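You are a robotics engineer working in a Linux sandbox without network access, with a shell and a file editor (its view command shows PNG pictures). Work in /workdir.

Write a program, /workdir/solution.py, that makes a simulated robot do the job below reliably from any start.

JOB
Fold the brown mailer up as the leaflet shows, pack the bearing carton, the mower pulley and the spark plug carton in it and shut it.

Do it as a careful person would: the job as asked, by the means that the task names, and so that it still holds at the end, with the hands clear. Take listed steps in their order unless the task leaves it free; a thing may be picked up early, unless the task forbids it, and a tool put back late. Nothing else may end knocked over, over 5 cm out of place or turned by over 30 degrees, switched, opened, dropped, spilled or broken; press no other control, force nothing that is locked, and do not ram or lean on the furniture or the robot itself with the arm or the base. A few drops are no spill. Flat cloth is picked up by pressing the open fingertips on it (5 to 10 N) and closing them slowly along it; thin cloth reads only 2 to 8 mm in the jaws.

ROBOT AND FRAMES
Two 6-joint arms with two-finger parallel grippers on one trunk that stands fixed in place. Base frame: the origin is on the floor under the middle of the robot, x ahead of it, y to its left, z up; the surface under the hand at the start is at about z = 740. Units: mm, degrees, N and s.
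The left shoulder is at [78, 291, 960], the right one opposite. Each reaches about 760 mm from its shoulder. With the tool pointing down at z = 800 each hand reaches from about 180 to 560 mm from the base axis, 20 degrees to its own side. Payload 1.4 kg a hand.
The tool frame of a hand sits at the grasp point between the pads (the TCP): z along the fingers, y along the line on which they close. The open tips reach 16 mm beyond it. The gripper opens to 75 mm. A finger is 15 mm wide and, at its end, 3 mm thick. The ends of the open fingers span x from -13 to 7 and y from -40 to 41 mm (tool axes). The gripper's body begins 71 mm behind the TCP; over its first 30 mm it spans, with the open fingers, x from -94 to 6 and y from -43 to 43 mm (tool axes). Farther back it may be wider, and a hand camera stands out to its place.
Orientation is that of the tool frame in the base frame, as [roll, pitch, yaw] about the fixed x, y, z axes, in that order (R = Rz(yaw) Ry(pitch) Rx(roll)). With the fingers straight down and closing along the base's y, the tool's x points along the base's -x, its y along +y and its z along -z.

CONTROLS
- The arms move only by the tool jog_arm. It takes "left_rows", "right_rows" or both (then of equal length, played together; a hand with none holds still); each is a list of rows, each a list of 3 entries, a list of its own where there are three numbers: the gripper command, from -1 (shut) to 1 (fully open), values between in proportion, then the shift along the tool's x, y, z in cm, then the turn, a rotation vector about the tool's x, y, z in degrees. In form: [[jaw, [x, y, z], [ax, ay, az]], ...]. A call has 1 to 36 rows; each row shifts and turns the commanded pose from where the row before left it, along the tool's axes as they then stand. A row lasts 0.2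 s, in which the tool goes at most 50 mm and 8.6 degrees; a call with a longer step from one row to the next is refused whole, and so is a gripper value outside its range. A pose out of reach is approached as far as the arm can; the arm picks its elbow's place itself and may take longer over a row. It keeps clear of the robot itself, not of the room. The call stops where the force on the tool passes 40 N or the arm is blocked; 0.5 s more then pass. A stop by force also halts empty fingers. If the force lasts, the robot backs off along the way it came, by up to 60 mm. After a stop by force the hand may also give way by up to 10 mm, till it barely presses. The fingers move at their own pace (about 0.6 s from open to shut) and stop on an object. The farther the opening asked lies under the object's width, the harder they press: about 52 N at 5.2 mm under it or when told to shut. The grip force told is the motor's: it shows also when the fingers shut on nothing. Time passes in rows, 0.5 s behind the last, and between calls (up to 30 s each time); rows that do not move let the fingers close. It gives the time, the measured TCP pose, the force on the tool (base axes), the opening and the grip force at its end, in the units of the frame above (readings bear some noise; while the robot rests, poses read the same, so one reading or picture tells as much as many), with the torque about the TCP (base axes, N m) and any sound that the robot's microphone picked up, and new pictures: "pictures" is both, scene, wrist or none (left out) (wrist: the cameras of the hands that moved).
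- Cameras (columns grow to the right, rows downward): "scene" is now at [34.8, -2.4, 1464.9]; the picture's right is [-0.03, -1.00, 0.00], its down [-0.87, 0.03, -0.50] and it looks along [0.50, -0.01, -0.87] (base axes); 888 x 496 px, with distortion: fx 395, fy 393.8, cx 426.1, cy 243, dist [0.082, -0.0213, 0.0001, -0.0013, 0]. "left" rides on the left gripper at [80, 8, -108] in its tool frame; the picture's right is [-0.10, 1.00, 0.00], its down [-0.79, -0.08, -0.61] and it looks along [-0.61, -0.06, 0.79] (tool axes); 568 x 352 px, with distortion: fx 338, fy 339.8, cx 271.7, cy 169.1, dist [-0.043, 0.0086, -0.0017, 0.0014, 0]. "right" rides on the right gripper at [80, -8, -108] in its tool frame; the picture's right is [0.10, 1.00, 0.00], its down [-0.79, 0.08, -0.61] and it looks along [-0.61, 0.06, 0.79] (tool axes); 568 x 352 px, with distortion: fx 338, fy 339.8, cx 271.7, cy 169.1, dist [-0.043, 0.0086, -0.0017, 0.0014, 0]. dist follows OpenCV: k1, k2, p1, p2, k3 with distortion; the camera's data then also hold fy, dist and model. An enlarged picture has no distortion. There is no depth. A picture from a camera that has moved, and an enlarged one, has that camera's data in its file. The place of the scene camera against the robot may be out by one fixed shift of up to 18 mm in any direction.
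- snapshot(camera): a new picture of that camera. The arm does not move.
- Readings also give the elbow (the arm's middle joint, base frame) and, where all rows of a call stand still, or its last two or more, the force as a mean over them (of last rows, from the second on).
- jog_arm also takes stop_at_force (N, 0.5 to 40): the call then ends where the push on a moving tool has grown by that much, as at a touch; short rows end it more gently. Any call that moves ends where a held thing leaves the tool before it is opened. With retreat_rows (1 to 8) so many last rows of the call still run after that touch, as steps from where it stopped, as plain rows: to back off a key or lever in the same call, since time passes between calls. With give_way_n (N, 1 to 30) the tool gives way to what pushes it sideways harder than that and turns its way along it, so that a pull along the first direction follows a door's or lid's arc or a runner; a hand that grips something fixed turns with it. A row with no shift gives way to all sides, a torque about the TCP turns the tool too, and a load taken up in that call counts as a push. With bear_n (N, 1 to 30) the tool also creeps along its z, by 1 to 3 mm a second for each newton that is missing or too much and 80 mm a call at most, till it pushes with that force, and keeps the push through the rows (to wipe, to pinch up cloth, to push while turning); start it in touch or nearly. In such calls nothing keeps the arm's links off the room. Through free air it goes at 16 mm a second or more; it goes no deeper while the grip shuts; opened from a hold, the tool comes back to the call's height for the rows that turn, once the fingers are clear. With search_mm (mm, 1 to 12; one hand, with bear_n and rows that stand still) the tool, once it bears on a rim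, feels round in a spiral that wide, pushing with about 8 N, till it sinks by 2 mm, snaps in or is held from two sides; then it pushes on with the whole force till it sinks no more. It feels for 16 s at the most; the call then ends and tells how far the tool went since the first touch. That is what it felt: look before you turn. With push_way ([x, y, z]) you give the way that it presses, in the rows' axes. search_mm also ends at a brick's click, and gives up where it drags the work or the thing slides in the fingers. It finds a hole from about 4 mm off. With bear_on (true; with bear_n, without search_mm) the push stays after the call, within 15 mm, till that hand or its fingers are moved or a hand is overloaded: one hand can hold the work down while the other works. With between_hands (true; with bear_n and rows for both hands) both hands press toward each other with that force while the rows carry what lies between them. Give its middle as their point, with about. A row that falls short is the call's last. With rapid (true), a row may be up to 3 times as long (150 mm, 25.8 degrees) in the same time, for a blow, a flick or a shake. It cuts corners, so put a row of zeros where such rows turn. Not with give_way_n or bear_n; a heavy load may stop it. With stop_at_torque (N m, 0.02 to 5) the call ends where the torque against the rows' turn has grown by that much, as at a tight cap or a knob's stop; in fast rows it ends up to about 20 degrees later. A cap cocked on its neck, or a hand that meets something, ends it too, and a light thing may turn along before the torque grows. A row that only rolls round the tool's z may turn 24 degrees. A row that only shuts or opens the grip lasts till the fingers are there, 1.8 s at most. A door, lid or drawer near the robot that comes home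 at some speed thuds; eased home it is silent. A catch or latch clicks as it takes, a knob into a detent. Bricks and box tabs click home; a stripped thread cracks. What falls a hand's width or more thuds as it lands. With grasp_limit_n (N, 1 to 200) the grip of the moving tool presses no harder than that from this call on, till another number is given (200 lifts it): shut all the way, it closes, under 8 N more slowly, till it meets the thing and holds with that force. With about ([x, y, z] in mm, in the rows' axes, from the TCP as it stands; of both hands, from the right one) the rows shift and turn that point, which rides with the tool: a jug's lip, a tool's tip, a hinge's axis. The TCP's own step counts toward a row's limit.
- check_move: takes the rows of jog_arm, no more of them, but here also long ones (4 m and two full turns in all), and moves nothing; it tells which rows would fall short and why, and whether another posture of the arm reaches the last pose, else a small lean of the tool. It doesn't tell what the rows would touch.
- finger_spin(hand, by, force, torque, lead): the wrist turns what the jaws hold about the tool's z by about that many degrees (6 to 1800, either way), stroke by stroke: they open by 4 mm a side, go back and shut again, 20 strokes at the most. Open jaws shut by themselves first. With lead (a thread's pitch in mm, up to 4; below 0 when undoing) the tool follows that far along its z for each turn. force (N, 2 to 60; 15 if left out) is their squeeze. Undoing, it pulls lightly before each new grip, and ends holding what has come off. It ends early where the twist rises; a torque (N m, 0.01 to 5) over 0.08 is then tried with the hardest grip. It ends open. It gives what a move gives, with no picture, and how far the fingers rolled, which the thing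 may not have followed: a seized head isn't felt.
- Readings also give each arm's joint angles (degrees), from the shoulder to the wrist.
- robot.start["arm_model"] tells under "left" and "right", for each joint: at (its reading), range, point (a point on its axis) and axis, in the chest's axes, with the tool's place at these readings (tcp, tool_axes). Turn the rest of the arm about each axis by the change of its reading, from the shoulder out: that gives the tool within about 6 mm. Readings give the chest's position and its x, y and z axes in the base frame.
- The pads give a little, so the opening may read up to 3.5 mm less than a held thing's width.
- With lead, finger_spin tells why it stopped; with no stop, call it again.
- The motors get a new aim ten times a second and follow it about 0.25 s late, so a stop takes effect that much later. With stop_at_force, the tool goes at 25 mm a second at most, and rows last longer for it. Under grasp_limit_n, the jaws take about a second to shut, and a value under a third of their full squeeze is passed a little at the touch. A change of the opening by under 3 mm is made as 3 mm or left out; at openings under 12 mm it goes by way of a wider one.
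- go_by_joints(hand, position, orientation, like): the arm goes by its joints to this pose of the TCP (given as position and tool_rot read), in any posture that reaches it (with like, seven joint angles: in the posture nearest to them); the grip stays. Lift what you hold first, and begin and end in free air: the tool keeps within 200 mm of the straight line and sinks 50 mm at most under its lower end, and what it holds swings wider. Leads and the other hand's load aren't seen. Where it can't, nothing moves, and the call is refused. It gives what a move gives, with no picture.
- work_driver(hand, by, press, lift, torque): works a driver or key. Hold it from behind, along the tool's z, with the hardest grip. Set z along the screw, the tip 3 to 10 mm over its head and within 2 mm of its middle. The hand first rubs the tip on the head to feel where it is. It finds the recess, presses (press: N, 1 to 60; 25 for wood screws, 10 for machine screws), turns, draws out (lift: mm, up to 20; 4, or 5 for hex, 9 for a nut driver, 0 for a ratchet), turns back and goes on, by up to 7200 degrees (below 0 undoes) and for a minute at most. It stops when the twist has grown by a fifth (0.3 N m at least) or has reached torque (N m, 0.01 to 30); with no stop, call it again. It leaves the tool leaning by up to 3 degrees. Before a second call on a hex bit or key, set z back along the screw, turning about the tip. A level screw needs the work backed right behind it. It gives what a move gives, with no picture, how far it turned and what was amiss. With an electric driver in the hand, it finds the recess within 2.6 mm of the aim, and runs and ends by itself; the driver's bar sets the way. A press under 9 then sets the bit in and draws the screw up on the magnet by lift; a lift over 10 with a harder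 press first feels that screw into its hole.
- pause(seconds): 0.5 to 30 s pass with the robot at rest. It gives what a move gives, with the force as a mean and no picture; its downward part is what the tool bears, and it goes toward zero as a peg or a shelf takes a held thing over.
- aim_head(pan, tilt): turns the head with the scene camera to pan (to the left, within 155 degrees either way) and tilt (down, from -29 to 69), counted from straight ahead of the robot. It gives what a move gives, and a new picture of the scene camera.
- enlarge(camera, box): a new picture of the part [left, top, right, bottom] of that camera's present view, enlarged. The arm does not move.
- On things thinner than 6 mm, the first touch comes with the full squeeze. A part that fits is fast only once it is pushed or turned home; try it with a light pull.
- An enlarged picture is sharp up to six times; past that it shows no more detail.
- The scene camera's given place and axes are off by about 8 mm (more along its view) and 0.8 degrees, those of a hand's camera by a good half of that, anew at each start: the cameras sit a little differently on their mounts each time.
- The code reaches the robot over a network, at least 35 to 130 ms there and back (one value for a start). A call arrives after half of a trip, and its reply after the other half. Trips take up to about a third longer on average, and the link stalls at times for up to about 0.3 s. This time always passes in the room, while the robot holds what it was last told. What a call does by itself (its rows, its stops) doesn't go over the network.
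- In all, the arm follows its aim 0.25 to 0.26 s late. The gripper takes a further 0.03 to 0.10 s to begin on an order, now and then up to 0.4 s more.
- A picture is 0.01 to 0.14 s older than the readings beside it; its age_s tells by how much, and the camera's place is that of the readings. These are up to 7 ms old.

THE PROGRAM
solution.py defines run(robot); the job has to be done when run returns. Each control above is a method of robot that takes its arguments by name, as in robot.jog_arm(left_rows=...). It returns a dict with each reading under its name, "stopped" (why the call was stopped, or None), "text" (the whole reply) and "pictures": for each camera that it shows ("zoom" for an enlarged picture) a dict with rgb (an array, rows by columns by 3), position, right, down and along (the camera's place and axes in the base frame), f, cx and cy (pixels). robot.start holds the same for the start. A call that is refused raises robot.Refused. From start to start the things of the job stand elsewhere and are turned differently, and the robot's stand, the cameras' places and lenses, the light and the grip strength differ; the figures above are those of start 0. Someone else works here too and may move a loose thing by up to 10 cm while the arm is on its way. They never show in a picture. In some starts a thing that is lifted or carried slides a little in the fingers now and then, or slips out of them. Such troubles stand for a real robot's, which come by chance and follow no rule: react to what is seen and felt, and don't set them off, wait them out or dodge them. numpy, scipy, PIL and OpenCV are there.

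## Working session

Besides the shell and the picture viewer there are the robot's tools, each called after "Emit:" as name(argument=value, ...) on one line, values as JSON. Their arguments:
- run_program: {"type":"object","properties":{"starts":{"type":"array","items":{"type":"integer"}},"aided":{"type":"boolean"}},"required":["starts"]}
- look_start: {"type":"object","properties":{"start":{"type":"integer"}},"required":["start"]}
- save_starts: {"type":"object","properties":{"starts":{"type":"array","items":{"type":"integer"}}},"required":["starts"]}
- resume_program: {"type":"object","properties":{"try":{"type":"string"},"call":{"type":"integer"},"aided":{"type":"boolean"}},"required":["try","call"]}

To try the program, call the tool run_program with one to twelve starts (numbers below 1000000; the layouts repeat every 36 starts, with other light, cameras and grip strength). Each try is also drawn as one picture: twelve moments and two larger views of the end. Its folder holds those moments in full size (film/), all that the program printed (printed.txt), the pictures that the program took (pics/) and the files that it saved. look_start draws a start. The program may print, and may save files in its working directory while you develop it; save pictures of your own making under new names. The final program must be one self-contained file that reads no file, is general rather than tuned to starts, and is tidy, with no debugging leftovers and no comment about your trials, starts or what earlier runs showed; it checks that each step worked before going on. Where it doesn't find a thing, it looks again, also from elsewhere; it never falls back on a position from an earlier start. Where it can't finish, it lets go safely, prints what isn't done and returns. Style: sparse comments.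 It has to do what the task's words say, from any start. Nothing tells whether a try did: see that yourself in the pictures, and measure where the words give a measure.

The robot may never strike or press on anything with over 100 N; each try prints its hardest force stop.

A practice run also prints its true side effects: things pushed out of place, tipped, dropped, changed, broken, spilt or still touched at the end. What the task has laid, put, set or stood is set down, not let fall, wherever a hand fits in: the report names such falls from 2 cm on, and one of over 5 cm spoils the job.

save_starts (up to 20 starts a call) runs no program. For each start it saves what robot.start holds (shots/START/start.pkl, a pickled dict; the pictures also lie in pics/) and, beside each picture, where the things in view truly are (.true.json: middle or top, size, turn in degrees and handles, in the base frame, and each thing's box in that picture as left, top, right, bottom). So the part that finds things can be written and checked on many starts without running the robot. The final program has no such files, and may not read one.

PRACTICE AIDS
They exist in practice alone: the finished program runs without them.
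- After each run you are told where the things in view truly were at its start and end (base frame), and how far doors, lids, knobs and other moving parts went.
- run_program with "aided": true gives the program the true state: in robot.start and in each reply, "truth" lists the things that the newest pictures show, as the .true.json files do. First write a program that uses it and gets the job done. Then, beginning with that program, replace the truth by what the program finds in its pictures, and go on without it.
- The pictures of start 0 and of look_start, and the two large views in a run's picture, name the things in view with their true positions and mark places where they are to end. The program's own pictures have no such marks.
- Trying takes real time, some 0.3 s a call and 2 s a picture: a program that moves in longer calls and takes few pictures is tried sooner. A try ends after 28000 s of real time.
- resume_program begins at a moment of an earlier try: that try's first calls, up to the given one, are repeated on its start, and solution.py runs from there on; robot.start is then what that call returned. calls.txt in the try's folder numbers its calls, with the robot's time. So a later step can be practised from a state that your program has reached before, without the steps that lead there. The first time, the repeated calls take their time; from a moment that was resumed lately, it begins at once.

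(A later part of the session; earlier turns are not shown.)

```bash
cd /workdir; cat src/core.py src/card.py
```

```text
"""Fold the roll-end mailer, pack three things in it and shut it."""
import re

import cv2
import numpy as np
from scipy.optimize import least_squares
from scipy.spatial.transform import Rotation

HANDS = ('left', 'right')
TABLE = 740.0
TIP = np.array([2.0, 0.0, 16.0])


class Failed(Exception):
    pass


# ---------------------------------------------------------------- geometry

def sind(a):
    return np.sin(np.radians(a))


def cosd(a):
    return np.cos(np.radians(a))


def wrap(a):
    return (a + 180) % 360 - 180


def norm(v):
    return float(np.linalg.norm(v))


def capped(v, limit):
    return v * min(1.0, limit / max(norm(v), 1e-9))


def rotv(v):
    return cv2.Rodrigues(np.radians(np.asarray(v, float)))[0]


def rvec(R):
    return np.degrees(Rotation.from_matrix(R).as_rotvec())


def rx(a):
    return rotv([a, 0, 0])


def ry(a):
    return rotv([0, a, 0])


def rz(a):
    return rotv([0, 0, a])


def pose(p, R=np.eye(3)):
    T = np.eye(4)
    T[:3, :3], T[:3, 3] = R, p
    return T


def inv(T):
    return pose(-T[:3, :3].T @ T[:3, 3], T[:3, :3].T)


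def apply(T, p):
    return np.asarray(p, float) @ T[:3, :3].T + T[:3, 3]


def about(p, R):
    return pose(p - R @ np.asarray(p, float), R)


def up(z):
    return pose([0, 0, z])


def back(d):
    return pose([0, 0, -d])


def nudge(x):
    return pose(x[:3], rotv(x[3:6]))


def lerp(A, B, t):
    return pose(A[:3, 3] + t * (B[:3, 3] - A[:3, 3]), A[:3, :3] @ rotv(t * rvec(A[:3, :3].T @ B[:3, :3])))


def gap(A, B):
    return norm(B[:3, 3] - A[:3, 3]), norm(rvec(A[:3, :3].T @ B[:3, :3]))


def on_table(x, y, yaw):
    return pose([x, y, TABLE], rz(yaw))


def yaw_of(T):
    return float(np.degrees(np.arctan2(T[1, 0], T[0, 0])))


def tool(tip, along, camera, offset=0.0):
    """Tool pose that has its fingertips (or a point beside them) at tip."""
    z = np.asarray(along, float) / norm(along)
    x = camera - z * (z @ camera)
    x /= norm(x)
    R = np.c_[x, np.cross(z, x), z]
    return pose(tip - R @ (TIP + [0, offset, 0]), R)


def sided(hand, T):
    """Poses are written for the right hand and mirrored for the left."""
    return T if hand == 'right' else np.diag([-1.0, 1, 1, 1]) @ T @ np.diag([1.0, -1, 1, 1])


def other(hand):
    return 'left' if hand == 'right' else 'right'


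# ---------------------------------------------------------------- arm model

LOW = np.array([-145, -85, 25, -85, 9, -114.0])
HIGH = np.array([170, 115, 172, 85, 171, 114.0])
STIFFNESS = np.radians([80, 80, 80, 10, 10, 10.0]) * 1000
LAG = np.array([1.2, 1.5, 1.5, 3, 3, 3])
FLANGE = np.array([[0, 0, 1], [0, 1, 0], [-1, 0, 0.0]])
FOREARM = np.hypot(245, 60)


def forward(hand, q):
    s = 1 if hand == 'left' else -1
    R = rz(-s * q[0])
    p = np.array([60, 300 * s, 960.0]) + R @ [20, 0, 0]
    for turn, link in ((q[1], [0, 0, 264]), (q[2] - 90, [245, 0, 60]), (q[3], [74, 0, 0])):
        R = R @ ry(turn)
        p = p + R @ link
    R = R @ rz(s * (q[4] - 90)) @ rx(-s * q[5])
    return pose(p + R @ [166.3, 0, -44], R @ FLANGE)


def joints(hand, T):
    s = 1 if hand == 'left' else -1
    d = apply(T, [-44, 0, -166.3]) - [60, 300 * s, 960]
    heading = np.degrees(np.arctan2(d[1], d[0]))
    N = rz(-heading) @ T[:3, :3] @ FLANGE.T
    yaw = np.degrees(np.arcsin(np.clip(N[1, 0], -1, 1)))
    pitch = (np.degrees(np.arctan2(-N[2, 0], N[0, 0])) + 120) % 360 - 120
    N = (ry(pitch) @ rz(yaw)).T @ N
    c = rz(-heading) @ d - [20, 0, 0] - ry(pitch) @ [74, 0, 0]
    bend = np.arccos(np.clip((c[0] ** 2 + c[2] ** 2 - 264 ** 2 - FOREARM ** 2) / (528 * FOREARM), -1, 1))
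    q1 = np.degrees(np.arctan2(c[0], c[2]) - np.arctan2(FOREARM * np.sin(bend), 264 + FOREARM * np.cos(bend)))
    q2 = np.degrees(bend + np.arctan2(60, 245))
    return np.array([-s * heading, q1, q2, pitch - q1 - q2 + 90, 90 + s * yaw,
                     -s * np.degrees(np.arctan2(N[2, 1], N[1, 1]))])


def margin(hand, T):
    q = joints(hand, T)
    return float(min((q - LOW).min(), (HIGH - q).min()))


def sag(q):
    """Degrees by which the gears give under the arm's own weight."""
    wrist = 1.5 * cosd(q[1] + q[2] + q[3] - 90)
    elbow = wrist + 4.9 * cosd(q[1] + q[2] - 104)
    return np.array([0, 0.07 * (elbow + 8.5 * sind(q[1])), 0.09 * elbow, 0.45 * wrist, 0, 0])


def nearest(hand, T, last=None, shift=0.0):
    """Joint angles that come nearest to T within the limits and without a leap from last."""
    q, low, high = joints(hand, T), LOW + shift, HIGH + shift
    if (q > low).all() and (q < high).all() and (last is None or np.abs(q - last).max() < 25):
        return q
    start = np.clip(q if last is None else last, low + 0.1, high - 0.1)

    def miss(q):
        U = forward(hand, q)
        return np.r_[apply(U - T, TIP), 0.8 * rvec(U[:3, :3].T @ T[:3, :3]), 0.15 * (q - start)]
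    return least_squares(miss, start, bounds=(low, high), max_nfev=20).x


def loaded(hand, T, force, at=TIP):
    """The command under which the soft arm stands at T while it exerts force."""
    q = nearest(hand, T)
    U = forward(hand, q)
    lever = np.array([apply(forward(hand, q + d) - U, at) for d in np.eye(6) * 0.01]) * np.degrees(100)
    return forward(hand, q + lever @ force / STIFFNESS) @ inv(U) @ T


# ---------------------------------------------------------------- motion

class Arms:
    """Plays paths of (true pose, opening in mm), allowing for the joints' offsets and lag."""

    def __init__(self, robot):
        self.robot, self.reply = robot, dict(robot.start)
        self.zero = {h: np.zeros(6) for h in HANDS}
        self.trim = {h: np.zeros(6) for h in HANDS}
        self.sent = {h: (self.angles(h), self.reading(h)) for h in HANDS}
        self.jaws = {h: self.width(h) for h in HANDS}
        self.clicks = 0

    def reading(self, hand):
        turn = Rotation.from_euler('xyz', self.reply[hand + '_tool_rot'], degrees=True)
        return pose(self.reply[hand + '_position'], turn.as_matrix())

    def angles(self, hand):
        return np.delete(self.reply[hand + '_joint angles'], 2)

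    def width(self, hand):
        return self.reply[hand + '_grip_width']

    def true(self, hand, q):
        return q + self.zero[hand] + sag(q)

    def pose(self, hand):
        return forward(hand, self.true(hand, self.angles(hand)))

    def tip(self, hand):
        return apply(self.pose(hand), TIP)

    def wanted(self, hand):
        return self.true(hand, self.sent[hand][0] - self.trim[hand])

    def aim(self, hand):
        return forward(hand, self.wanted(hand))

    def call(self, name, **args):
        reply = getattr(self.robot, name)(**args)
        self.reply.update(reply)
        self.clicks += sum(line.count('click') for line in reply['text'].split('\n') if line.startswith('heard'))
        return reply

    def wait(self, seconds):
        self.call('pause', seconds=seconds)

    def drive(self, steps, **options):
        """Runs steps of {hand: (joint command, opening)}. Returns False if it could not go all the way."""
        setbacks = 0
        while steps and setbacks < 6:
            batch, passed, last = [], [], {h: self.sent[h][0] for h in HANDS}
            for i, step in enumerate(steps):
                gaps = [gap(forward(h, last[h]), forward(h, q)) for h, (q, _) in step.items()]
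                n = int(max(max(d / 44, a / 8) for d, a in gaps)) + 1
                for k in range(1, n + 1):
                    batch.append({h: (last[h] + (q - last[h]) * k / n, jaws) for h, (q, jaws) in step.items()})
                    passed.append(i + (k == n))
                last.update({h: q for h, (q, _) in step.items()})
                if len(batch) >= 36:
                    break
            batch, sent = batch[:36], [dict(self.sent)]
            rows = {h + '_rows': [] for h in batch[0]}
            for step in batch:
                sent.append({**sent[-1], **{h: (q, forward(h, q)) for h, (q, _) in step.items()}})
                for h, (_, self.jaws[h]) in step.items():
                    D = inv(sent[-2][h][1]) @ sent[-1][h][1]
                    rows[h + '_rows'].append([float(np.clip(self.jaws[h] / 37.5 - 1, -1, 1)),
                                              capped(D[:3, 3] / 10, 4.99).tolist(), capped(rvec(D[:3, :3]), 8.59).tolist()])
            reply = self.call('jog_arm', **rows, **options)
            done, self.sent = len(batch), sent[-1]
            short = re.search(r'can: rows? (\d+)', reply['text'])
            if reply['stopped']:
                held = {h: (self.sent[h][0], self.jaws[h]) for h in HANDS}
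                self.sent = {h: (self.angles(h), self.reading(h)) for h in HANDS}
                row = re.search(r'row (\d+)', reply['stopped'])
                if 'left the tool' not in reply['stopped'] or not row:
                    return False
                done, setbacks = int(row[1]) - 1, setbacks + 1
                steps = [{**held, **step} for step in steps]
            elif short:
                done, setbacks = int(short[1]), setbacks + 1
                self.sent = {h: sent[done - (h + ' hand out of reach' in reply['text'])][h] for h in HANDS}
                done = min(done + 2, len(batch))
            steps = steps[passed[done - 1] if done else 0:]
        return not steps

    def play(self, paths, **options):
        count, steps, last = max(map(len, paths.values())), [], {h: self.wanted(h) for h in paths}
        for i in range(count):
            steps.append({})
            for h, path in paths.items():
                T, jaws = path[min(i, len(path) - 1)]
                q = last[h] = nearest(h, T, last[h], self.zero[h])
                steps[-1][h] = q - self.zero[h] - sag(q - self.zero[h]) + self.trim[h], jaws
        return self.drive(steps, **options)

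    def line(self, hand, goals, jaws=None, mm=35, deg=7):
        A, path = self.aim(hand), []
        for B in goals if isinstance(goals, list) else [goals]:
            d, a = gap(A, B)
            n = int(max(d / mm, a / deg)) + 1
            path += [(lerp(A, B, (i + 1) / n), self.jaws[hand] if jaws is None else jaws) for i in range(n)]
            A = B
        return path

    def move(self, goals, jaws=None, mm=35, deg=7, **options):
        return self.play({h: self.line(h, T, jaws, mm, deg) for h, T in goals.items()}, **options)

    def travel(self, goals, jaws=None, settle=True, **options):
        """Through free air: the tips go straight, the wrist turns the way that its joints allow."""
        paths = {}
        for h, stops in goals.items():
            A, qa, paths[h] = self.aim(h), self.wanted(h), []
            self.trim[h] = np.zeros(6)
            for B in stops if isinstance(stops, list) else [stops]:
                qb = nearest(h, B, None, self.zero[h])
                B = forward(h, qb)
                n = int(max(gap(A, B)[0] / 38, norm((qb - qa)[3:]) / 7.5)) + 1
                for t in np.linspace(0, 1, n + 1)[1:]:
                    R = forward(h, qa + t * (qb - qa))[:3, :3]
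                    tip = apply(A + t * (B - A), TIP)
                    paths[h].append((pose(tip - R @ TIP, R), self.jaws[h] if jaws is None else jaws))
                A, qa = B, qb
        done = self.play(paths, **options)
        if done and settle:
            self.settle(goals)
        return done

    def settle(self, hands):
        """Takes out the lag of hands that rest in free air; later paths keep the correction."""
        for _ in range(2):
            step = {}
            for h in hands:
                if norm(apply(self.aim(h), TIP) - self.tip(h)) > 1.5 or gap(self.aim(h), self.pose(h))[1] > 1.2:
                    q = self.sent[h][0] - self.trim[h]
                    self.trim[h] = np.clip(self.trim[h] + 0.8 * (q - self.angles(h)), -LAG, LAG)
                    step[h] = q + self.trim[h], self.jaws[h]
            if step:
                self.drive([step])

    def grip(self, hands, jaws=0.0, rows=3, **options):
        return self.drive([{h: (self.sent[h][0], jaws) for h in hands}] * rows, **options)




# ---------------------------------------------------------------- the mailer
# Its frame: u to the right, v towards the lid, w up, from the middle of its floor.

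def both_sides(half):
    return half + [(-u, v) for u, v in half[::-1]]


def panels():
    """name: (parent, point on the crease, axis of the crease, outline on the flat blank)"""
    ear = [(105, 70), (163, 70), (167.3, 74.4), (167.3, 115.5), (142, 129.3), (105, 132)]
    wing = [(97, 136.3), (106.5, 137.6), (115, 141.6), (124.6, 148.9), (136.8, 162.4), (147, 177.2),
            (154.6, 191.4), (154.6, 235.5), (97, 256)]
    inner = [(182.1, -64), (247.3, -60.7), (247.3, -50), (250.5, -47), (250.5, -23), (247.3, -20.5),
             (247.3, 20.5), (250.5, 23), (250.5, 47), (247.3, 50), (247.3, 60.7), (182.1, 64)]
    out = {
        'floor': (None, None, None, both_sides([(108.2, -66.5), (108.2, 66.5)])),
        'front': ('floor', (0, -66.5), (-1, 0),
                  both_sides([(3, -122.5), (8, -126), (11, -133.2), (105, -133.2), (105, -66.5)])),
        'back': ('floor', (0, 66.5), (1, 0), both_sides([(105, 66.5), (105, 133.2)])),
        'lid': ('back', (0, 133.2), (1, 0), both_sides([(97, 133.2), (97, 263)])),
        'tuck': ('lid', (0, 263), (1, 0),
                 both_sides([(92.3, 263), (92.3, 301), (90.5, 310), (86, 316.5), (79, 321), (70, 322.7)]))}
    for hand, s in zip(HANDS, (-1, 1)):
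        for name, parent, crease, outline in (
                ('front ear', 'front', 105, [(u, -v) for u, v in ear]),
                ('back ear', 'back', 105, ear),
                ('wing', 'lid', 97, wing),
                ('outer', 'floor', 108.2, [(108.2, -67.5), (175.3, -67.5), (175.3, 67.5), (108.2, 67.5)]),
                ('top', hand + ' outer', 175.3, [(175.3, -64.3), (182.1, -64), (182.1, 64), (175.3, 64.3)]),
                ('inner', hand + ' top', 182.1, inner)):
            out[f'{hand} {name}'] = (parent, (s * crease, 0), (0, -s), [(s * u, v) for u, v in outline])
    return out


PANELS = panels()


def place(name, folds):
    """Takes points of a panel from the flat blank to the folded mailer."""
    parent, point, axis, _ = PANELS[name]
    if parent is None:
        return np.eye(4)
    return place(parent, folds) @ about([*point, 1.5], rotv(np.array([*axis, 0]) * folds.get(name, 0)))
```

```bash
cd /workdir; cat src/see.py src/job.py src/dbg.py src/m1.py
```

```text
# ---------------------------------------------------------------- sight

CELL = 4.0
GRID = np.stack(np.meshgrid(np.arange(0, 1000, CELL), np.arange(-800, 800, CELL), indexing='ij'), -1)


def ramp(x, low, high):
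    return np.clip((x - low) / (high - low), 0, 1)


def sample(image, pixels):
    flat = pixels.reshape(-1, 2).astype(np.float32)
    flat = np.r_[flat, np.zeros((256 - len(flat) % 256, 2), np.float32)].reshape(-1, 256, 2)
    return cv2.remap(image, flat, None, cv2.INTER_LINEAR).ravel()[:pixels.size // 2].reshape(pixels.shape[:-1])


class View:
    """A picture without distortion, its camera, and what each pixel looks like."""

    def __init__(self, picture):
        axes = np.c_[picture['right'], picture['down'], picture['along']]
        self.pose = pose(picture['position'], Rotation.from_matrix(axes).as_matrix())
        self.focus = np.array([picture['f'], picture.get('fy', picture['f'])])
        self.centre = np.array([picture['cx'], picture['cy']])
        K = np.diag([*self.focus, 1.0])
        K[:2, 2] = self.centre
        self.rgb = cv2.undistort(picture['rgb'], K, np.array(picture.get('dist', np.zeros(5)), float))
        r, g, b = cv2.split(np.log(cv2.GaussianBlur(self.rgb.astype(np.float32), (0, 0), 0.7) + 8))
        # Colours are told by how they differ from the green table's, whatever the light.
        green = (r - g < 0.02) & (g - b > 0.05) & (g > 3.9)
        usual = [np.median(c[green]) for c in (r - g, g - b, g)] if green.sum() > 2000 else [-0.07, 0.19, 4.8]
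        red, yellow, light = self.red, self.yellow, self.light = r - g - usual[0], g - b - usual[1], g - usual[2]
        self.table = ramp(red, 0.2, 0.06) * ramp(yellow, -0.2, -0.1) * ramp(light, -1.7, -1.3)
        self.card = (ramp(red, 0.06, 0.2) * ramp(yellow - np.maximum(0, 0.6 * red - 0.15), -0.04, 0.05)
                     * ramp(yellow - red, 0.35, 0.25) * ramp(light, -1.4, -1.0))
        self.behind = np.maximum(self.table, ramp(light, 0.2, 0.35) * ramp(yellow, 0.06, 0.0))

    def project(self, points, camera=None):
        p = apply(inv(self.pose if camera is None else camera), points)
        return p[..., :2] / np.maximum(p[..., 2:], 15) * self.focus + self.centre

    def from_above(self, image, z=TABLE):
        return sample(image, self.project(np.dstack([GRID, np.full(GRID.shape[:2], z)])))

    def cast(self, points, z=TABLE):
        """Where points seem to lie on the level z, in cells of the grid."""
        eye = self.pose[:3, 3]
        return ((eye + (points - eye) * (z - eye[2]) / (points[:, 2:] - eye[2]))[:, :2] - GRID[0, 0])[:, ::-1] / CELL


def dotted(outline, step=5.0):
    corners = np.array(outline, float)
    return np.concatenate([np.linspace(a, b, int(norm(b - a) / step) + 2)[:-1]
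                           for a, b in zip(corners, np.roll(corners, -1, 0))])


def slab(outline, heights, step=5.0):
    dots = dotted(outline, step)
    return np.array([np.c_[dots, np.full(len(dots), w)] for w in heights])


RIMS = {name: slab(panel[3], (0.0, 3.0)) for name, panel in PANELS.items()}
CUTS = np.cumsum([len(ring) for rings in RIMS.values() for ring in rings])[:-1]


def rims(folds):
    """Dots round both faces of all panels, in the mailer's frame."""
    return np.concatenate([apply(place(name, folds), rings).reshape(-1, 3) for name, rings in RIMS.items()])


def shadow(dots, cuts, shape):
    mask = np.zeros(shape, np.uint8)
    for ring in np.split(np.int32(np.clip(dots, -5000, 5000) * 8), cuts):
        cv2.fillPoly(mask, [ring], 1, shift=3)
    return mask


def stencil(dots, cuts, band):
    """+1 inside the outline and -1 in a band round it, and the cell of its corner."""
    corner = np.floor(dots.min(0)) - band - 1
    mask = shadow(dots - corner, cuts, tuple(np.int32(dots.max(0) - corner)[::-1] + band + 2))
    wide = cv2.dilate(mask, cv2.getStructuringElement(cv2.MORPH_ELLIPSE, (2 * band + 1,) * 2))
    return np.float32(2.0 * mask - wide), corner


def search(view, image, dots, cuts, start, turns, reach, band=5, z=TABLE):
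    """The pose near start at which the outline of dots covers most of image, and how well (up to 1)."""
    above, best = view.from_above(image, z), (start, -1.0)
    for turn in turns:
        T = start @ pose([0, 0, 0], rz(turn))
        kernel, corner = stencil(view.cast(apply(T, dots), z), cuts, band)
        score = cv2.filter2D(above, -1, kernel, anchor=(0, 0), borderType=cv2.BORDER_CONSTANT) / np.abs(kernel).sum()
        shift = GRID - GRID[0, 0] - corner[::-1] * CELL
        score[(np.abs(shift) > reach).any(-1)] = -1
        cell = np.unravel_index(score.argmax(), score.shape)
        if score[cell] > best[1]:
            best = pose([*shift[cell], 0]) @ T, float(score[cell])
    return best


def match(inner, outer, dots, cuts, reach):
    """Pairs dots on the drawn outline with edges from inner to outer: (which, normals, places, of how many)."""
    mask = np.float32(shadow(dots, cuts, inner.shape))
    way = np.concatenate([np.roll(ring, -1, 0) - np.roll(ring, 1, 0) for ring in np.split(dots, cuts)])
    normal = way[:, ::-1] * [1, -1] / (np.linalg.norm(way, axis=1, keepdims=True) + 1e-6)
    side = sample(mask, dots - 1.6 * normal) - sample(mask, dots + 1.6 * normal)
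    normal *= np.sign(side)[:, None]
    framed = (dots > 4).all(1) & (dots < np.array(mask.shape[::-1]) - 5).all(1)
    index = np.flatnonzero((np.abs(side) > 0.75) & framed & (sample(mask, dots + 5 * normal) < 0.1))
    steps = np.arange(-reach - 5, reach + 5.1, 0.5)
    line = dots[index, None] + steps[:, None] * normal[index, None]
    a, b = sample(inner, line).cumsum(1), sample(outer, line).cumsum(1)
    score = (a[:, 10:-10] - a[:, :-20] + b[:, 20:] - b[:, 10:-10]) / 20
    best = np.argmax(score - 0.15 * np.abs(steps[10:-10]) / reach, 1)
    good = (score[np.arange(len(index)), best] > 0.68) & (best > 0) & (best < score.shape[1] - 1)
    places = (dots[index] * normal[index]).sum(1) + steps[10 + best] + 0.25
    return index[good], normal[index][good], places[good], len(index)


def align(images, draw, cuts, spread, reaches=(24, 16, 10, 6, 4, 3)):
    """The x for which draw(x), dots for each (inner, outer) image, lies on the edges, and the share that does."""
    spread = np.asarray(spread, float)
    x = np.zeros(len(spread))
    for reach in reaches:
        pairs = [match(*image, dots, cuts, reach) for image, dots in zip(images, draw(x))]

        def miss(x):
            return np.concatenate([(dots[i] * n).sum(1) - p for dots, (i, n, p, _) in zip(draw(x), pairs)])
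        first = miss(x)
        J = np.array([(miss(x + d) - first) / 0.1 for d in np.eye(len(x)) * 0.1]).T
        step = np.zeros(len(x))
        for soft in reach / np.array([1, 2, 3, 3, 3]):
            weight = 0.1 / (1 + ((first + J @ step) / soft) ** 2) ** 2 / max(soft / 2, 1)
            step = -np.linalg.solve(J.T * weight @ J + np.diag(spread ** -2), J.T * weight @ first + x / spread ** 2)
        x = x + step
    return x, (np.abs(miss(x)) < 2).sum() / max(1, sum(p[3] for p in pairs))


def fingertips(views):
    """Pixels of the two open fingertips, which stay dark in all of a hand's pictures."""
    _, labels, stats, _ = cv2.connectedComponentsWithStats(np.uint8(np.max([v.rgb.max(2) for v in views], 0) < 100))
    dark, middle, tips = (stats[:, 4] > 3000)[labels] & (labels > 0), int(views[0].centre[0]), []
    for left in (middle - 135, middle + 30):
        rows, columns = np.nonzero(dark[70:, left:left + 105])
        if not len(rows):
            raise Failed('the hand cameras do not show the fingers')
        top = rows < rows.min() + 3
        tips.append([left + columns[top].mean(), 68.5 + rows[top].mean()])
    return np.array(tips)


def calibrate(scene, shots, M):
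    """Fits the flat blank's pose, the scene camera, and each hand's camera and joint offsets to all pictures.

    shots[hand] lists (view, joint readings, tool reading).
    """
    ends, flat, mounts = np.array([[3.3, -39.3, 16], [3.3, 39.3, 16]]), rims({}), {}
    for h in HANDS:
        views = [s[0] for s in shots[h]]
        nominal = inv(shots[h][0][2]) @ views[0].pose
        nominal[:3, 3] = np.mean([(inv(T) @ v.pose)[:3, 3] for v, _, T in shots[h]], 0)
        tips = fingertips(views)
        fit = least_squares(lambda x: (views[0].project(ends, nominal @ pose(x)) - tips).ravel(), np.zeros(3))
        mounts[h] = nominal @ pose(fit.x)

    def unpack(x):
        hands = {h: (y[:6], pose(y[6:9]) @ about(TIP, rotv(y[9:])) @ mounts[h]) for h, y in zip(HANDS, x[9:].reshape(2, 12))}
        return M @ pose([*x[:2], 0], rz(x[2])), nudge(x[3:9]), hands

    def draw(x):
        blank, fix, hands = unpack(x)
        dots = apply(blank, flat)
        return [scene.project(dots, scene.pose @ fix)] + [
            v.project(dots, forward(h, q + hands[h][0] + sag(q)) @ hands[h][1]) for h in HANDS for v, q, _ in shots[h]]
    views = [scene] + [s[0] for h in HANDS for s in shots[h]]
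    spread = [30, 30, 3, 12, 12, 16, 0.8, 0.8, 0.8] + 2 * [1, 1, 1.2, 3, 3, 4, 0.4, 0.4, 0.4, 0.5, 0.5, 0.5]
    x, share = align([(v.card, v.behind) for v in views], draw, CUTS, spread, (50, 40, 30, 20, 12, 8, 5, 4))
    return *unpack(x), share


# ---------------------------------------------------------------- the job

FRONT = np.array([0.0, -1, 0])
OUTWARD = np.array([1.0, 0, 0])
HOME = on_table(380, 0, -90)


def leaning(lean, tilt):
    """The fingers' direction for a hand that leans outward and tilts towards the front."""
    return np.array([-sind(lean) * cosd(tilt), sind(tilt), -cosd(lean) * cosd(tilt)])


def finger(u, v, w, lean=0.0, tilt=25.0, offset=0.0, camera=FRONT):
    return tool([u, v, w], leaning(lean, tilt), camera, offset)


class Job(Arms):

    def __init__(self, robot):
        super().__init__(robot)
        self.fix, self.mounts = np.eye(4), {}
        self.M, self.folds = HOME, {}

    def at(self, hand, T):
        return self.M @ sided(hand, T)

    def park(self, hands=HANDS, u=300, v=-40, jaws=None):
        self.travel({h: HOME @ sided(h, finger(u, v, 190, 10, 10)) for h in hands}, jaws, settle=False)

    # ------------------------------------------------------------ looking

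    def view(self, points):
        """An enlarged scene picture that holds the points."""
        pixels = self.wide.project(points, self.wide.pose @ self.fix)
        low = np.maximum(pixels.min(0) - 12, 0)
        high = np.minimum(pixels.max(0) + 12, self.wide.card.shape[::-1])
        view = View(self.call('enlarge', camera='scene', box=[*map(int, low), *map(int, high)])['pictures']['zoom'])
        view.pose = view.pose @ self.fix
        return view

    def turn_head(self, pan, tilt):
        self.wide = View(self.call('aim_head', pan=pan, tilt=tilt)['pictures']['scene'])

    def fit(self, view, M, folds, free):
        def unpack(x):
            return M @ pose([*x[:2], 0], rz(x[2])), {**folds, **{n: folds.get(n, 0) + a for n, a in zip(free, x[3:])}}

        def draw(x):
            T, angles = unpack(x)
            return [view.project(apply(T, rims(angles)))]
        x, share = align([(view.card, view.behind)], draw, CUTS, [40, 40, 15, *free.values()])
        return *unpack(x), share

    def find_blank(self):
        for u, pan, tilt in ((440, 0, 60), (500, 0, 66), (500, 0, 54)):
            self.park(u=u, v=-80, jaws=75)
            self.turn_head(pan, tilt)
            M, _ = search(self.wide, self.wide.card - self.wide.behind, rims({}), CUTS, HOME, range(0, 360, 5), 320)
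            view = self.view(apply(M, rims({})))
            self.M, _, share = self.fit(view, M, {}, {})
            if share > 0.6:
                return view
        raise Failed('the flat mailer was not found')

    def calibrate(self):
        """The hands look at the flat blank from several postures, which shows where they truly are."""
        for _ in range(3):
            self.fix, self.zero = np.eye(4), {h: np.zeros(6) for h in HANDS}
            scene, shots = self.find_blank(), {h: [] for h in HANDS}
            centre = apply(self.M, [0, 50, 0])
            N = on_table(np.clip(centre[0] - 50, 360, 420), np.clip(centre[1], -70, 70), -90)
            for T in (finger(150, -40, 130, 10, 0), finger(150, 60, 65, 12, 0), finger(185, -70, 60, 42, 0),
                      finger(170, 0, 90, 58, 15), finger(120, 0, 100, 0, 27),
                      finger(130, 0, 110, 15, 5, camera=OUTWARD), finger(200, 0, 80, 30, 25, camera=OUTWARD)):
                self.travel({h: N @ sided(h, T) for h in HANDS}, settle=False)
                for h in HANDS:
                    shots[h].append((View(self.call('snapshot', camera=h)['pictures'][h]), self.angles(h), self.reading(h)))
            self.park(u=440, v=-80)
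            again, _, share = self.fit(self.view(apply(self.M, rims({}))), self.M, {}, {})
            if share > 0.6 and gap(again, self.M)[0] < 2 and gap(again, self.M)[1] < 1:
                self.M, self.fix, hands, share = calibrate(scene, shots, self.M)
                self.zero, self.mounts = ({h: hands[h][k] for h in HANDS} for k in (0, 1))
                print('cal %.2f' % share, *self.zero.values(), self.fix[:3, 3], rvec(self.fix[:3, :3]))  #D
                if share > 0.4:
                    return
        raise Failed('the cameras could not be matched with the hands')


import pickle
np.set_printoptions(precision=1,suppress=True,linewidth=200)
LOG=[];LAST={};TRUE={}
NM={'front wall':'front','back wall':'back','lid':'lid','tuck flap':'tuck'}
for _s in HANDS:NM.update({_s+' front ear':_s+' front ear',_s+' back ear':_s+' back ear',_s+' lid wing':_s+' wing',_s+' outer wall':_s+' outer',_s+' wall top':_s+' top',_s+' inner wall':_s+' inner'})
_call=Arms.call
def _logged(s,name,**k):
    r=_call(s,name,**k)
    x=[l for l in r['text'].split('\n') if l and not l.startswith(('left_','right_','clock','chest','head pan','stops so far')) and 'cx and cy' not in l and 'joints allow' not in l and l!='taken' and name not in('enlarge','aim_head')]
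    if x:print(' >>',' | '.join(x).replace('out of reach, approached as far as the arm can','OOR').replace('; the commanded pose is now the measured one','').replace(' (1 is at the shoulder)','')[:130])
    for t in r.get('truth',[]):TRUE[t['name'].replace('brown mailer ','')]=t
    LOG.append(dict(name=name,clock=s.reply['clock'],pose={h:s.pose(h) for h in HANDS},width={h:s.width(h) for h in HANDS},truth=dict(TRUE),M=getattr(s,'M',None),folds=dict(getattr(s,'folds',{}))))
    return r
Arms.call=_logged
def true_pose():
    m=TRUE['brown mailer'];return on_table(*m['centre'][:2],m['yaw'])
def true_folds():return {NM[n]:t['now'] for n,t in TRUE.items() if n in NM}
def short(n):return ''.join(w[0] for w in n.split()) if ' ' in n else n
def I(a):return ','.join('%.0f'%x for x in a).replace('-0','0')
def note(s,tag,hands='',shot=True):
    aided='truth' in s.robot.start
    if shot and aided:s.call('snapshot',camera='scene')
    o='%s #%d %.0fs'%(tag,len(LOG)+N0,s.reply['clock']);M=s.M
    if aided:
        m=TRUE['brown mailer'];M=true_pose();o+=' (%s/%d)'%(I([*m['centre'][:2],m['centre'][2]-741,m['yaw']]),m['tilt'])
    for h in HANDS:
        if h[0] in hands:o+=' %s[%s e%s w%.0f]'%(h[0].upper(),I(apply(inv(M),s.tip(h))),I(M[:3,:3].T@apply(s.pose(h)-s.aim(h),TIP)),s.width(h))
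    for n,a in sorted(true_folds().items()):
        if abs(LAST.get(n,0)-a)>=2.5:LAST[n]=a;o+=' %s=%.0f'%(short(n),a)
    print(o);STATES[len(LOG)+N0]=pickle.dumps({k:v for k,v in s.__dict__.items() if k not in('robot','reply','wide')})
    pickle.dump((LOG,STATES),open('log.pkl','wb'))
def seen(s,share,free=()):
    if 'brown mailer' not in TRUE:return print('  saw',I([*s.M[:2,3],yaw_of(s.M)]),'%.2f'%share,*['%s=%.0f'%(short(n),s.folds[n]) for n in free])
    D=inv(true_pose())@s.M;F=true_folds()
    print('  saw err %.1f,%.1f,%.1f %.2f'%(*D[:2,3],yaw_of(D),share),*['%s=%.0f/%.0f'%(short(n),s.folds[n],F.get(n,-99)) for n in free])
STATES={};N0=0
Arms.note=note;Arms.seen=seen
def run(robot):
    g=Job(robot);g.calibrate();g.seen(1)
    v=g.view(np.array([[x,y,TABLE] for x in(180,760) for y in(-560,560)]));g.note('cal',shot=0)
```

```bash
cd /workdir; cat dev/ops.py; echo ------e7; cat dev/e7.py; echo ------e14; cat dev/e14.py; echo ------e15; cat dev/e15.py
```

```text
def lean(t,f=0):return [-sind(t)*cosd(f),sind(f),-cosd(t)*cosd(f)]
R=lambda p,t=12,f=0:tl(p,lean(t,f),[0,-1,0],-37.5)
def both(g,M,Ts,**k):g.go(left=[M@mir(T) for T in Ts],right=[M@T for T in Ts],**k)
def edge_cmd(a,r,N,Ft=1.5):
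    F=np.array([-N*cosd(a)-Ft*sind(a),-N*sind(a)+Ft*cosd(a)])/[.27,.45]
    return r*cosd(a)+F[0],r*sind(a)+F[1]+3
def lift_pair(g,M,c,r,v,N=8,t=12,f=0,top=60):
    e=c+r
    def P(a):
        x,w=edge_cmd(a,r,N);return R([c+x,v,w],t,f)
    both(g,M,[R([e+15,v,70],t,f),R([e+15,v,20],t,f)],jaw=1);at2(g,M,R([e+15,v,20],t,f))
    both(g,M,[R([e+12,v,-4],t,f),R([e-N/.27,v,-4],t,f)]+[P(a) for a in range(0,top+1,5)],mm=7);report(g,'up')
    both(g,M,[R([c+r*cosd(top-5)+8,v,r*sind(top-5)-5],t,f),R([e+15,v,45],t,f),R([e+15,v,60],t,f)],mm=10);report(g,'pair')
def drag(g,M,W):
    P=lambda w:tl([80,0,w],lean(20,10),[0,-1,0])
    both(g,M,[P(80),P(25)],jaw=-1);both(g,M,[P(-8)],mm=8)
    q=np.r_[TIP,1];tips=lambda:np.array([(g.read(h)@q)[:2] for h in SIDES]);a=tips()
    D=W@inv(M);goal=a@D[:2,:2].T+D[:2,3]
    g.go(left=W@mir(P(-8)),right=W@P(-8),mm=12,deg=3)
    e=goal-tips();print('drag err',e.ravel())
    g.go(left=pose([*e[0],0])@g.cmd['left'],right=pose([*e[1],0])@g.cmd['right'],mm=6);print('drag err',(goal-tips()).ravel())
    g.go(**{h:[pose([*(g.read(h)[:2,3]-g.cmd[h][:2,3]),z])@g.cmd[h] for z in (12,70)] for h in SIDES},mm=15);report(g,'dragged')
def hold(g,h,T,n=14):
    g.go(**{h:[pose([0,0,12])@T,pose([0,0,-3])@T]},mm=7,jaw=-1)
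    U=g.read(h);U=pose([0,0,U[2,3]-T[2,3]])@T
    g.go(**{h:loaded(h,U,[0,0,-n],TIP)},mm=8,deg=2)
def unhold(g,h,T):
    g.go(**{h:[T,pose([0,0,60])@T]},mm=15,deg=3)
def grip(g,h,T,side,k0=1,k1=0,**k):
    g.play({h:[(T@pose([0,side*37.5*c,0]),2*c-1) for c in list(np.linspace(k0,k1,6)[1:])+[k1]*2]},**k)
def EG(s,th,ph,f,y=0,u=139,h=38):
    n='bear' if s>0 else 'fear';ang={'back' if s>0 else 'front':th,n+'R':ph}
    return place(n+'R',ang)@tl([u,s*(66.5+h),1.5],[-cosd(f),-s*sind(f),0],[s*sind(f),-cosd(f),0],y)
def side(h,T):return T if h=='right' else mir(T)
def st2(g,M,tag,shot=True):
    q=np.r_[TIP,1];o=''
    for h in SIDES:
        T=g.read(h);C=g.cmd[h];o+=' %s e%s r%s w%.0f'%(h[0],(M[:3,:3].T@((T-C)@q)[:3]).round(),(M[:3,:3].T@rvec(T[:3,:3]@C[:3,:3].T)).round(),g.r[h+'_grip_width'])
    report(g,tag+o.replace('.','').replace('  ',' ')+' |',shot)
def settle(g,want,n=2,gain=.8):
    for _ in range(n):
        P={}
        for h,T in want.items():
            U=g.read(h);C=g.cmd[h];dp=T[:3,3]-U[:3,3];dr=rvec(T[:3,:3]@U[:3,:3].T)
            if np.linalg.norm(dp)>1.5 or np.linalg.norm(dr)>1.2:P[h]=pose(C[:3,3]+gain*dp,rotv(gain*dr)@C[:3,:3])
        if not P:break
        g.go(**P)
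    g.cmd.update(want)
def shut(g,hs,jaw=-1,n=3,**k):g.play({h:[(g.cmd[h],jaw)]*n for h in hs},**k)
def at2(g,M,T):settle(g,{h:M@side(h,T) for h in SIDES})
def ang(g,M=None):
    T=truth(g);M=mframe(g) if M is None else M;A={}
    nm={'front wall':'front','back wall':'back','lid':'lid','tuck flap':'tuck'}
    for s,S in(('left','L'),('right','R')):nm.update({s+' front ear':'fear'+S,s+' back ear':'bear'+S,s+' lid wing':'wing'+S,s+' outer wall':'outer'+S,s+' wall top':'top'+S,s+' inner wall':'inner'+S})
    return {nm[n]:t['now'] for n,t in T.items() if n in nm and 'now' in t}
------e7
def up(z):return pose([0,0,z])
def regrip(g,h,Ts):
    shut(g,[h],-.7);g.go(**{h:Ts});shut(g,[h],n=4)
def carry(g,M,W,T):
    g.go(**{h:[lerp(M,W,t)@side(h,T) for t in np.linspace(0,1,12)] for h in SIDES},mm=15);st2(g,W,'moved');return W
def wall_up(g,s):
    f1,f2,f3,t1,p3,pm,x1,x2=(0,26,40,42,55,137,410,430) if s>0 else (10,55,102,38,35,142,345,400)
    M=mframe(g)
    lift_pair(g,M,105,62.5,s*93);M=mframe(g)
    v=s*104
    both(g,M,[R([190,v,30],40)],jaw=1)
    both(g,M,[R([185,v,5],40),R([152,v,5],40),EG(s,0,40,f1,-37.5)],mm=8)
    P=[(EG(s,0,40,f1,-37.5*c),2*c-1) for c in (.85,.7,.55,.4,.25,.15)]+[(EG(s,0,40,f1),-.7)]
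    g.play({h:[(M@side(h,T),j) for T,j in P] for h in SIDES});at2(g,M,EG(s,0,40,f1))
    shut(g,SIDES,n=4);st2(g,M,'pinch')
    both(g,M,[EG(s,a,40,f1) for a in np.linspace(5,t1,9)])
    for h in SIDES:regrip(g,h,[M@side(h,EG(s,t1,40,f)) for f in np.linspace(f1,f2,9)])
    st2(g,M,'regrip')
    W=lambda a:up(np.interp(a,[45,70,105,130,150],[0,14,14,0,-6]))@EG(s,a,np.interp(a,[45,70,90,100,140],[40,22,2,-4,-10]),f2)
    both(g,M,[W(a) for a in np.arange(t1+5,85,5)]+[W(85)])
    M=carry(g,M,pose([x1,0,740],rz(-90)),W(85))
    both(g,M,[W(a) for a in np.linspace(90,152,14)],pictures='both');st2(g,M,'top')
    g.call('pause',seconds=30)
    both(g,M,[W(a) for a in np.linspace(148,90,13)]);st2(g,M,'90')
    M=carry(g,M,pose([x2,0,740],rz(-90)),W(90))
    both(g,M,[up(14*(s>0))@EG(s,90,a,f2) for a in np.linspace(5,p3,8)])
    for h in SIDES:regrip(g,h,[M@side(h,up(14*(s>0))@EG(s,90,p3,f)) for f in np.linspace(f2,f3,9)])
    both(g,M,[EG(s,91,p3,f3)],mm=8);st2(g,M,'regrip')
    for h in ('right','left'):
        E=lambda a:M@side(h,EG(s,91,a,f3))
        g.go(**{h:[E(a) for a in np.linspace(p3,pm,18)]},pictures='both');st2(g,M,'ear')
        g.call('pause',seconds=30)
        g.go(**{h:[E(a) for a in np.linspace(pm,84,10)]});shut(g,[h],-.3)
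        g.go(**{h:[E(84)@pose([0,0,-55]),up(50)@E(84)@pose([0,0,-55])]},mm=15);st2(g,M,'free')
        H=lambda w:M@side(h,tl([190,0,w],lean(30,15),[0,-1,0]))
        if h=='right':g.go(right=[H(120),H(25)],jaw=-1);settle(g,{h:H(25)});hold(g,h,H(3),10)
    unhold(g,'right',M@tl([190,0,3],lean(30,15),[0,-1,0]))
    both(g,M,[R([240,-20,130],25,15)],jaw=1,pictures='both');at2(g,M,R([240,-20,130],25,15));report(g,'end')
def run(robot):
    g=Rig(robot)
    wall_up(g,1);wall_up(g,-1)
------e14
def up(z):return pose([0,0,z])
def Q(u,w,t,o=0,v=0,f=25):return tl([u,v,w],lean(t,f),[0,-1,0],-o/2)
def J(k):return k/37.5-1
def grab_ears(g,o,M):
    H=lambda u,w,v=0:M@side(o,Q(u,w,0,0,v,27))
    g.go(**{o:[H(112,120),H(112,75)]},jaw=J(50));settle(g,{o:H(112,75)})
    g.go(**{o:H(110,30)},mm=12)
    g.play({o:[(H(u,30),J(k)) for u,k in np.linspace((110,50),(105,12),5)]+[(H(105,30),-1)]*6},grasp_limit_n=7);st(g,M,'light',o,shot=True)
    g.go(**{o:loaded(o,H(105,9),[0,0,-8],TIP)},mm=4,pictures='both');st(g,M,'slid',o)
    shut(g,[o],n=4,grasp_limit_n=200);st(g,M,'firm',o,shot=True)
    return (inv(M)@g.read(o)@np.r_[TIP,1])[2]
def roll(g,h,w0):
    o='left' if h=='right' else 'right';M=mframe(g);sg=-1 if h=='right' else 1
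    S=lambda T:M@side(h,T)
    V=lambda fu,fw:M[:3,:3]@[-sg*fu,0,fw]
    H=mir(Q(105,w0,0,0,0,27));press=loaded(o,S(H),[0,0,-20],(inv(S(H))@S(pose([-60,0,0])))[:3,3])
    g.play({o:g.line(o,[S(about([-108,0,0],ry(-9))@H)],-1,6,2),h:g.line(h,[S(Q(285,70,58)),S(Q(275,11,58))],-1)})
    settle(g,{h:S(Q(275,11,58))});report(g,'tilt')
    g.go(**{h:S(Q(228,11,58))},mm=12,pictures='both');report(g,'under',0)
    g.go(**{o:[S(H),press]},mm=6,deg=2);st(g,M,'press',o,shot=True)
    def U(u,w,t,k,fu,fw):return loaded(h,S(Q(u,w,t,-k)),V(fu,fw),TIP+[0,-sg*k/2,0]),J(k) if k>0 else -1
    def A(a,r,k,F=2.3):return U(108.2+r*cosd(a)+3*sind(a),1.5+r*sind(a)-3*cosd(a),58,k,-F*sind(a),F*cosd(a))
    g.play({h:[A(a,122,0) for a in np.linspace(6,45,11)]},pictures='both');st(g,M,'45',h)
    g.play({h:[A(*x) for x in np.linspace((48,122,6),(90,118,68),12)]},pictures='both');st(g,M,'90',h)
    def B(q,r,F):return U(108.2-r*sind(q)+2*cosd(q),68.6+r*cosd(q)+2*sind(q),58,68,-F*cosd(q),-F*sind(q))
    g.play({h:[B(*x) for x in [(0,50,3.5),(0,50,5)]+list(np.linspace((4,50,6),(43,48,6),9))]},pictures='both');st(g,M,'top',h)
    def K(w,t,k,fw=0,fu=6):return loaded(h,S(Q(111,w,t,k)),V(-fu,-fw),TIP+[0,sg*k/2,0]),J(k)
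    g.play({h:[K(*x) for x in np.linspace((46,58,68,4),(48,28,56,6),10)]},pictures='both');st(g,M,'t28',h)
    g.play({h:[K(*x) for x in np.linspace((48,28,56,6),(46,0,44,6),10)]},pictures='both');st(g,M,'t0',h)
    g.play({h:[K(*x) for x in np.linspace((46,0,44,6,6),(20,0,42,9,4),10)]},pictures='both');st(g,M,'low',h)
    g.play({h:[K(*x) for x in np.linspace((20,0,42,9,4),(20,0,9,3,0),8)]+[(K(20,0,9,3,0)[0],-1)]*3},pictures='both');st(g,M,'shut',h)
    g.play({h:[(S(Q(118,22,0,26)),J(26))]*3});st(g,M,'open',h,shot=True)
def run(robot):
    g=Rig(robot);report(g,'start');M=mframe(g)
    roll(g,'right',grab_ears(g,'left',M))
------e15
def apex(g,h,M):
    S=lambda T:M@side(h,T);P=lambda w:S(Q(103,w,0,0,0,25))
    g.go(**{h:S(Q(122,24,0,34))},jaw=J(34));g.go(**{h:S(Q(122,95,0,34))},mm=15)
    g.go(**{h:P(85)},jaw=-1);settle(g,{h:P(85)})
    g.go(**{h:[P(68),loaded(h,P(70),[0,0,-16],TIP)]},mm=6,pictures='both');st(g,M,'apex',h)
    g.go(**{h:[P(70),P(110)]},mm=15)
def grab_wall(g,o,M):
    H=lambda w:M@side(o,Q(105,w,0,0,0,27))
    g.go(**{o:[H(110),H(85)]},jaw=J(40));settle(g,{o:H(85)})
    g.go(**{o:H(27)},mm=12);shut(g,[o],n=4);st(g,M,'wall',o,shot=True)
    return (inv(M)@g.read(o)@np.r_[TIP,1])[2]
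def item(g,name,u,M):
    g.call('snapshot',camera='scene');t=truth(g)[name];c=np.array(t['centre'][:2]);h='left' if c[1]>0 else 'right'
    wide=30 if 'spark' in name else 54
    def P(a,z):
        d=np.array([cosd(a),sind(a),0]);return tl([*c,z],d*sind(25)-[0,0,cosd(25)],-d)
    cand=[t['yaw']+k for k in((0,180) if 'spark' in name else (0,90,180,270) if 'carton' in name else range(0,360,15))]
    a=max(cand,key=lambda a:margin(h,P(a,745))-abs((a+180)%360-180)/10)
    g.go(**{h:[P(a,890),P(a,775)]},jaw=J(min(75,wide+24)));settle(g,{h:P(a,775)})
    g.go(**{h:P(a,745)},mm=8);shut(g,[h],n=6,grasp_limit_n=12)
    D=lambda w:M@Q(u,w,0,0,10,25)
    g.go(**{h:[P(a,860),D(120),D(40)]});settle(g,{h:D(40)})
    g.go(**{h:D(7)},mm=8);shut(g,[h],J(wide+8));g.go(**{h:[D(110),M@side(h,Q(220,130,15))]},mm=20,grasp_limit_n=200)
    g.call('snapshot',camera='scene');t=truth(g).get(name);print(name,t and (inv(mframe(g))@[*t['centre'],1])[:3])
def pinch(g,Ts,k=30,back=45):
    g.play({h:g.line(h,[up(30)@T@pose([0,0,-back-20]),T@pose([0,0,-back])],J(k)) for h,T in Ts.items()})
    settle(g,{h:T@pose([0,0,-back]) for h,T in Ts.items()})
    g.go(**Ts,mm=12);shut(g,list(Ts),n=4)
def leave(g,hs,k=30,back=50):
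    shut(g,hs,J(k));g.go(**{h:g.cmd[h]@pose([0,0,-back]) for h in hs},mm=15)
def flap(g):
    report(g,'flap');M=mframe(g)
    H=lambda l,F=(0,0,-4):loaded('left',M@mir(LG(l,84,45,14)),np.array(F),TIP)
    pinch(g,{'left':M@mir(LG(0,84,45,14))},30,85);st2(g,M,'L')
    g.go(left=H(-8),deg=3)
    pinch(g,{'right':M@TG(-8,0,48,1)},40,55);st2(g,M,'R')
    g.go(right=[M@TG(-8,a,48,1) for a in np.linspace(6,96,13)],pictures='both');st2(g,M,'turned')
    g.go(right=[M@TG(-8,a,48,1) for a in np.linspace(88,48,6)]);leave(g,['right'],30,60)
    g.go(left=H(22),deg=3);st2(g,M,'set')
    def P(tau,F,dz=0):
        T,k=TR(22,tau,18,1);T=M@T@pose([0,0,-dz]);n=(M@place('tuck',dict(back=BACK,lid=22,tuck=tau)))[:3,2]
        d=-(M@place('lid',dict(back=BACK,lid=22)))[:3,1]
        return loaded('right',T,F*d*max(0,sind(tau)),TIP),J(k+4*(tau<150))
    T,j=P(50,0,40);g.go(right=[up(40)@T,T],jaw=j);settle(g,{'right':T})
    g.play({'right':g.line('right',[P(50,3)[0]],j,8)+[P(a,7) for a in np.linspace(55,100,7)]},pictures='both');st2(g,M,'100')
    g.play({'right':[P(a,7) for a in np.linspace(106,175,10)]+[(P(175,0)[0],-1)]*3},pictures='both');st2(g,M,'sq')
    g.call('pause',seconds=6)
    g.play({'right':[P(a,0) for a in np.linspace(170,90,10)]});g.go(right=[P(90,0,50)[0],M@Q(220,200,25)],mm=20)
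    g.go(left=M@mir(LG(8,84,45,14)),deg=3);leave(g,['left'],30,85);report(g,'flap done')
def wings(g):
    M=mframe(g);lam=ang(g).get('lid',0)
    pinch(g,{h:M@side(h,WG(lam,0,14)) for h in SIDES},40,45);st2(g,M,'pinch')
    both(g,M,[WG(lam,a,14) for a in np.linspace(6,94,13)],pictures='both');st2(g,M,'turned')
    both(g,M,[WG(lam,a,14) for a in np.linspace(86,46,6)]);leave(g,SIDES,26,50);report(g,'set');M=mframe(g)
    def P(h,ph,F,dz=0,l=lam):
        T,k=WR(l,ph,14);T=M@side(h,T@pose([0,0,-dz]))
        return loaded(h,T,M[:3,0]*(F if h=='left' else -F)*sind(ph),TIP),J(k+4*(ph<150))
    g.play({h:g.line(h,[P(h,48,0,45)[0]],P(h,48,0)[1]) for h in SIDES});settle(g,{h:P(h,48,0,45)[0] for h in SIDES})
    g.play({h:g.line(h,[P(h,48,3)[0]],None,8)+[P(h,a,6) for a in np.linspace(55,100,7)] for h in SIDES},pictures='both');st2(g,M,'100')
    g.play({h:[P(h,a,6) for a in np.linspace(106,175,10)]+[(P(h,175,0)[0],-1)]*3 for h in SIDES},pictures='both');st2(g,M,'sq')
    g.play({h:[(loaded(h,P(h,175,0,0,l)[0],[0,0,-2.5],TIP),-1) for l in np.linspace(lam,56,12)] for h in SIDES},pictures='both');st2(g,M,'tilted')
    g.call('pause',seconds=6)
    g.play({h:[(P(h,175,0,0,l)[0],-1) for l in np.linspace(52,36,4)]+[P(h,a,0,0,36) for a in np.linspace(170,90,10)] for h in SIDES})
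    g.play({h:g.line(h,[P(h,90,0,45,36)[0],up(60)@P(h,90,0,60,36)[0]],None,15) for h in SIDES},pictures='both');report(g,'wings done')
def run(robot):
    g=Rig(robot);M=mframe(g)
    g.go(left=M@mir(Q(105,27,0,0,0,27)),mm=10);shut(g,['left'],J(30));g.go(left=[M@mir(Q(105,110,0,0,0,27)),M@mir(Q(260,130,40))],mm=20);report(g,'free');M=mframe(g)
    w0=grab_wall(g,'right',M);H=Q(105,w0,0,0,0,27);W=pose([400,-20,740],rz(-87))
    g.go(right=[up(3)@M@H,up(3)@W@H,W@H],mm=12,deg=4);report(g,'moved');M=mframe(g)
    roll(g,'left',w0);M=mframe(g);apex(g,'left',M)
    g.go(left=M@mir(Q(220,130,15)))
    M=W;W=pose([380,0,740],rz(-86))
    g.go(right=[M@H,up(5)@M@H,up(5)@W@H,W@H],mm=12,deg=4);leave(g,['right'],34,0);g.go(right=[W@Q(105,110,0,0,0,27),W@Q(220,130,15)]);report(g,'boxed')
    for n,u in(('spark plug carton',0),('bearing carton',-52),('mower pulley',52)):item(g,n,u,mframe(g))
    flap(g);wings(g)
```

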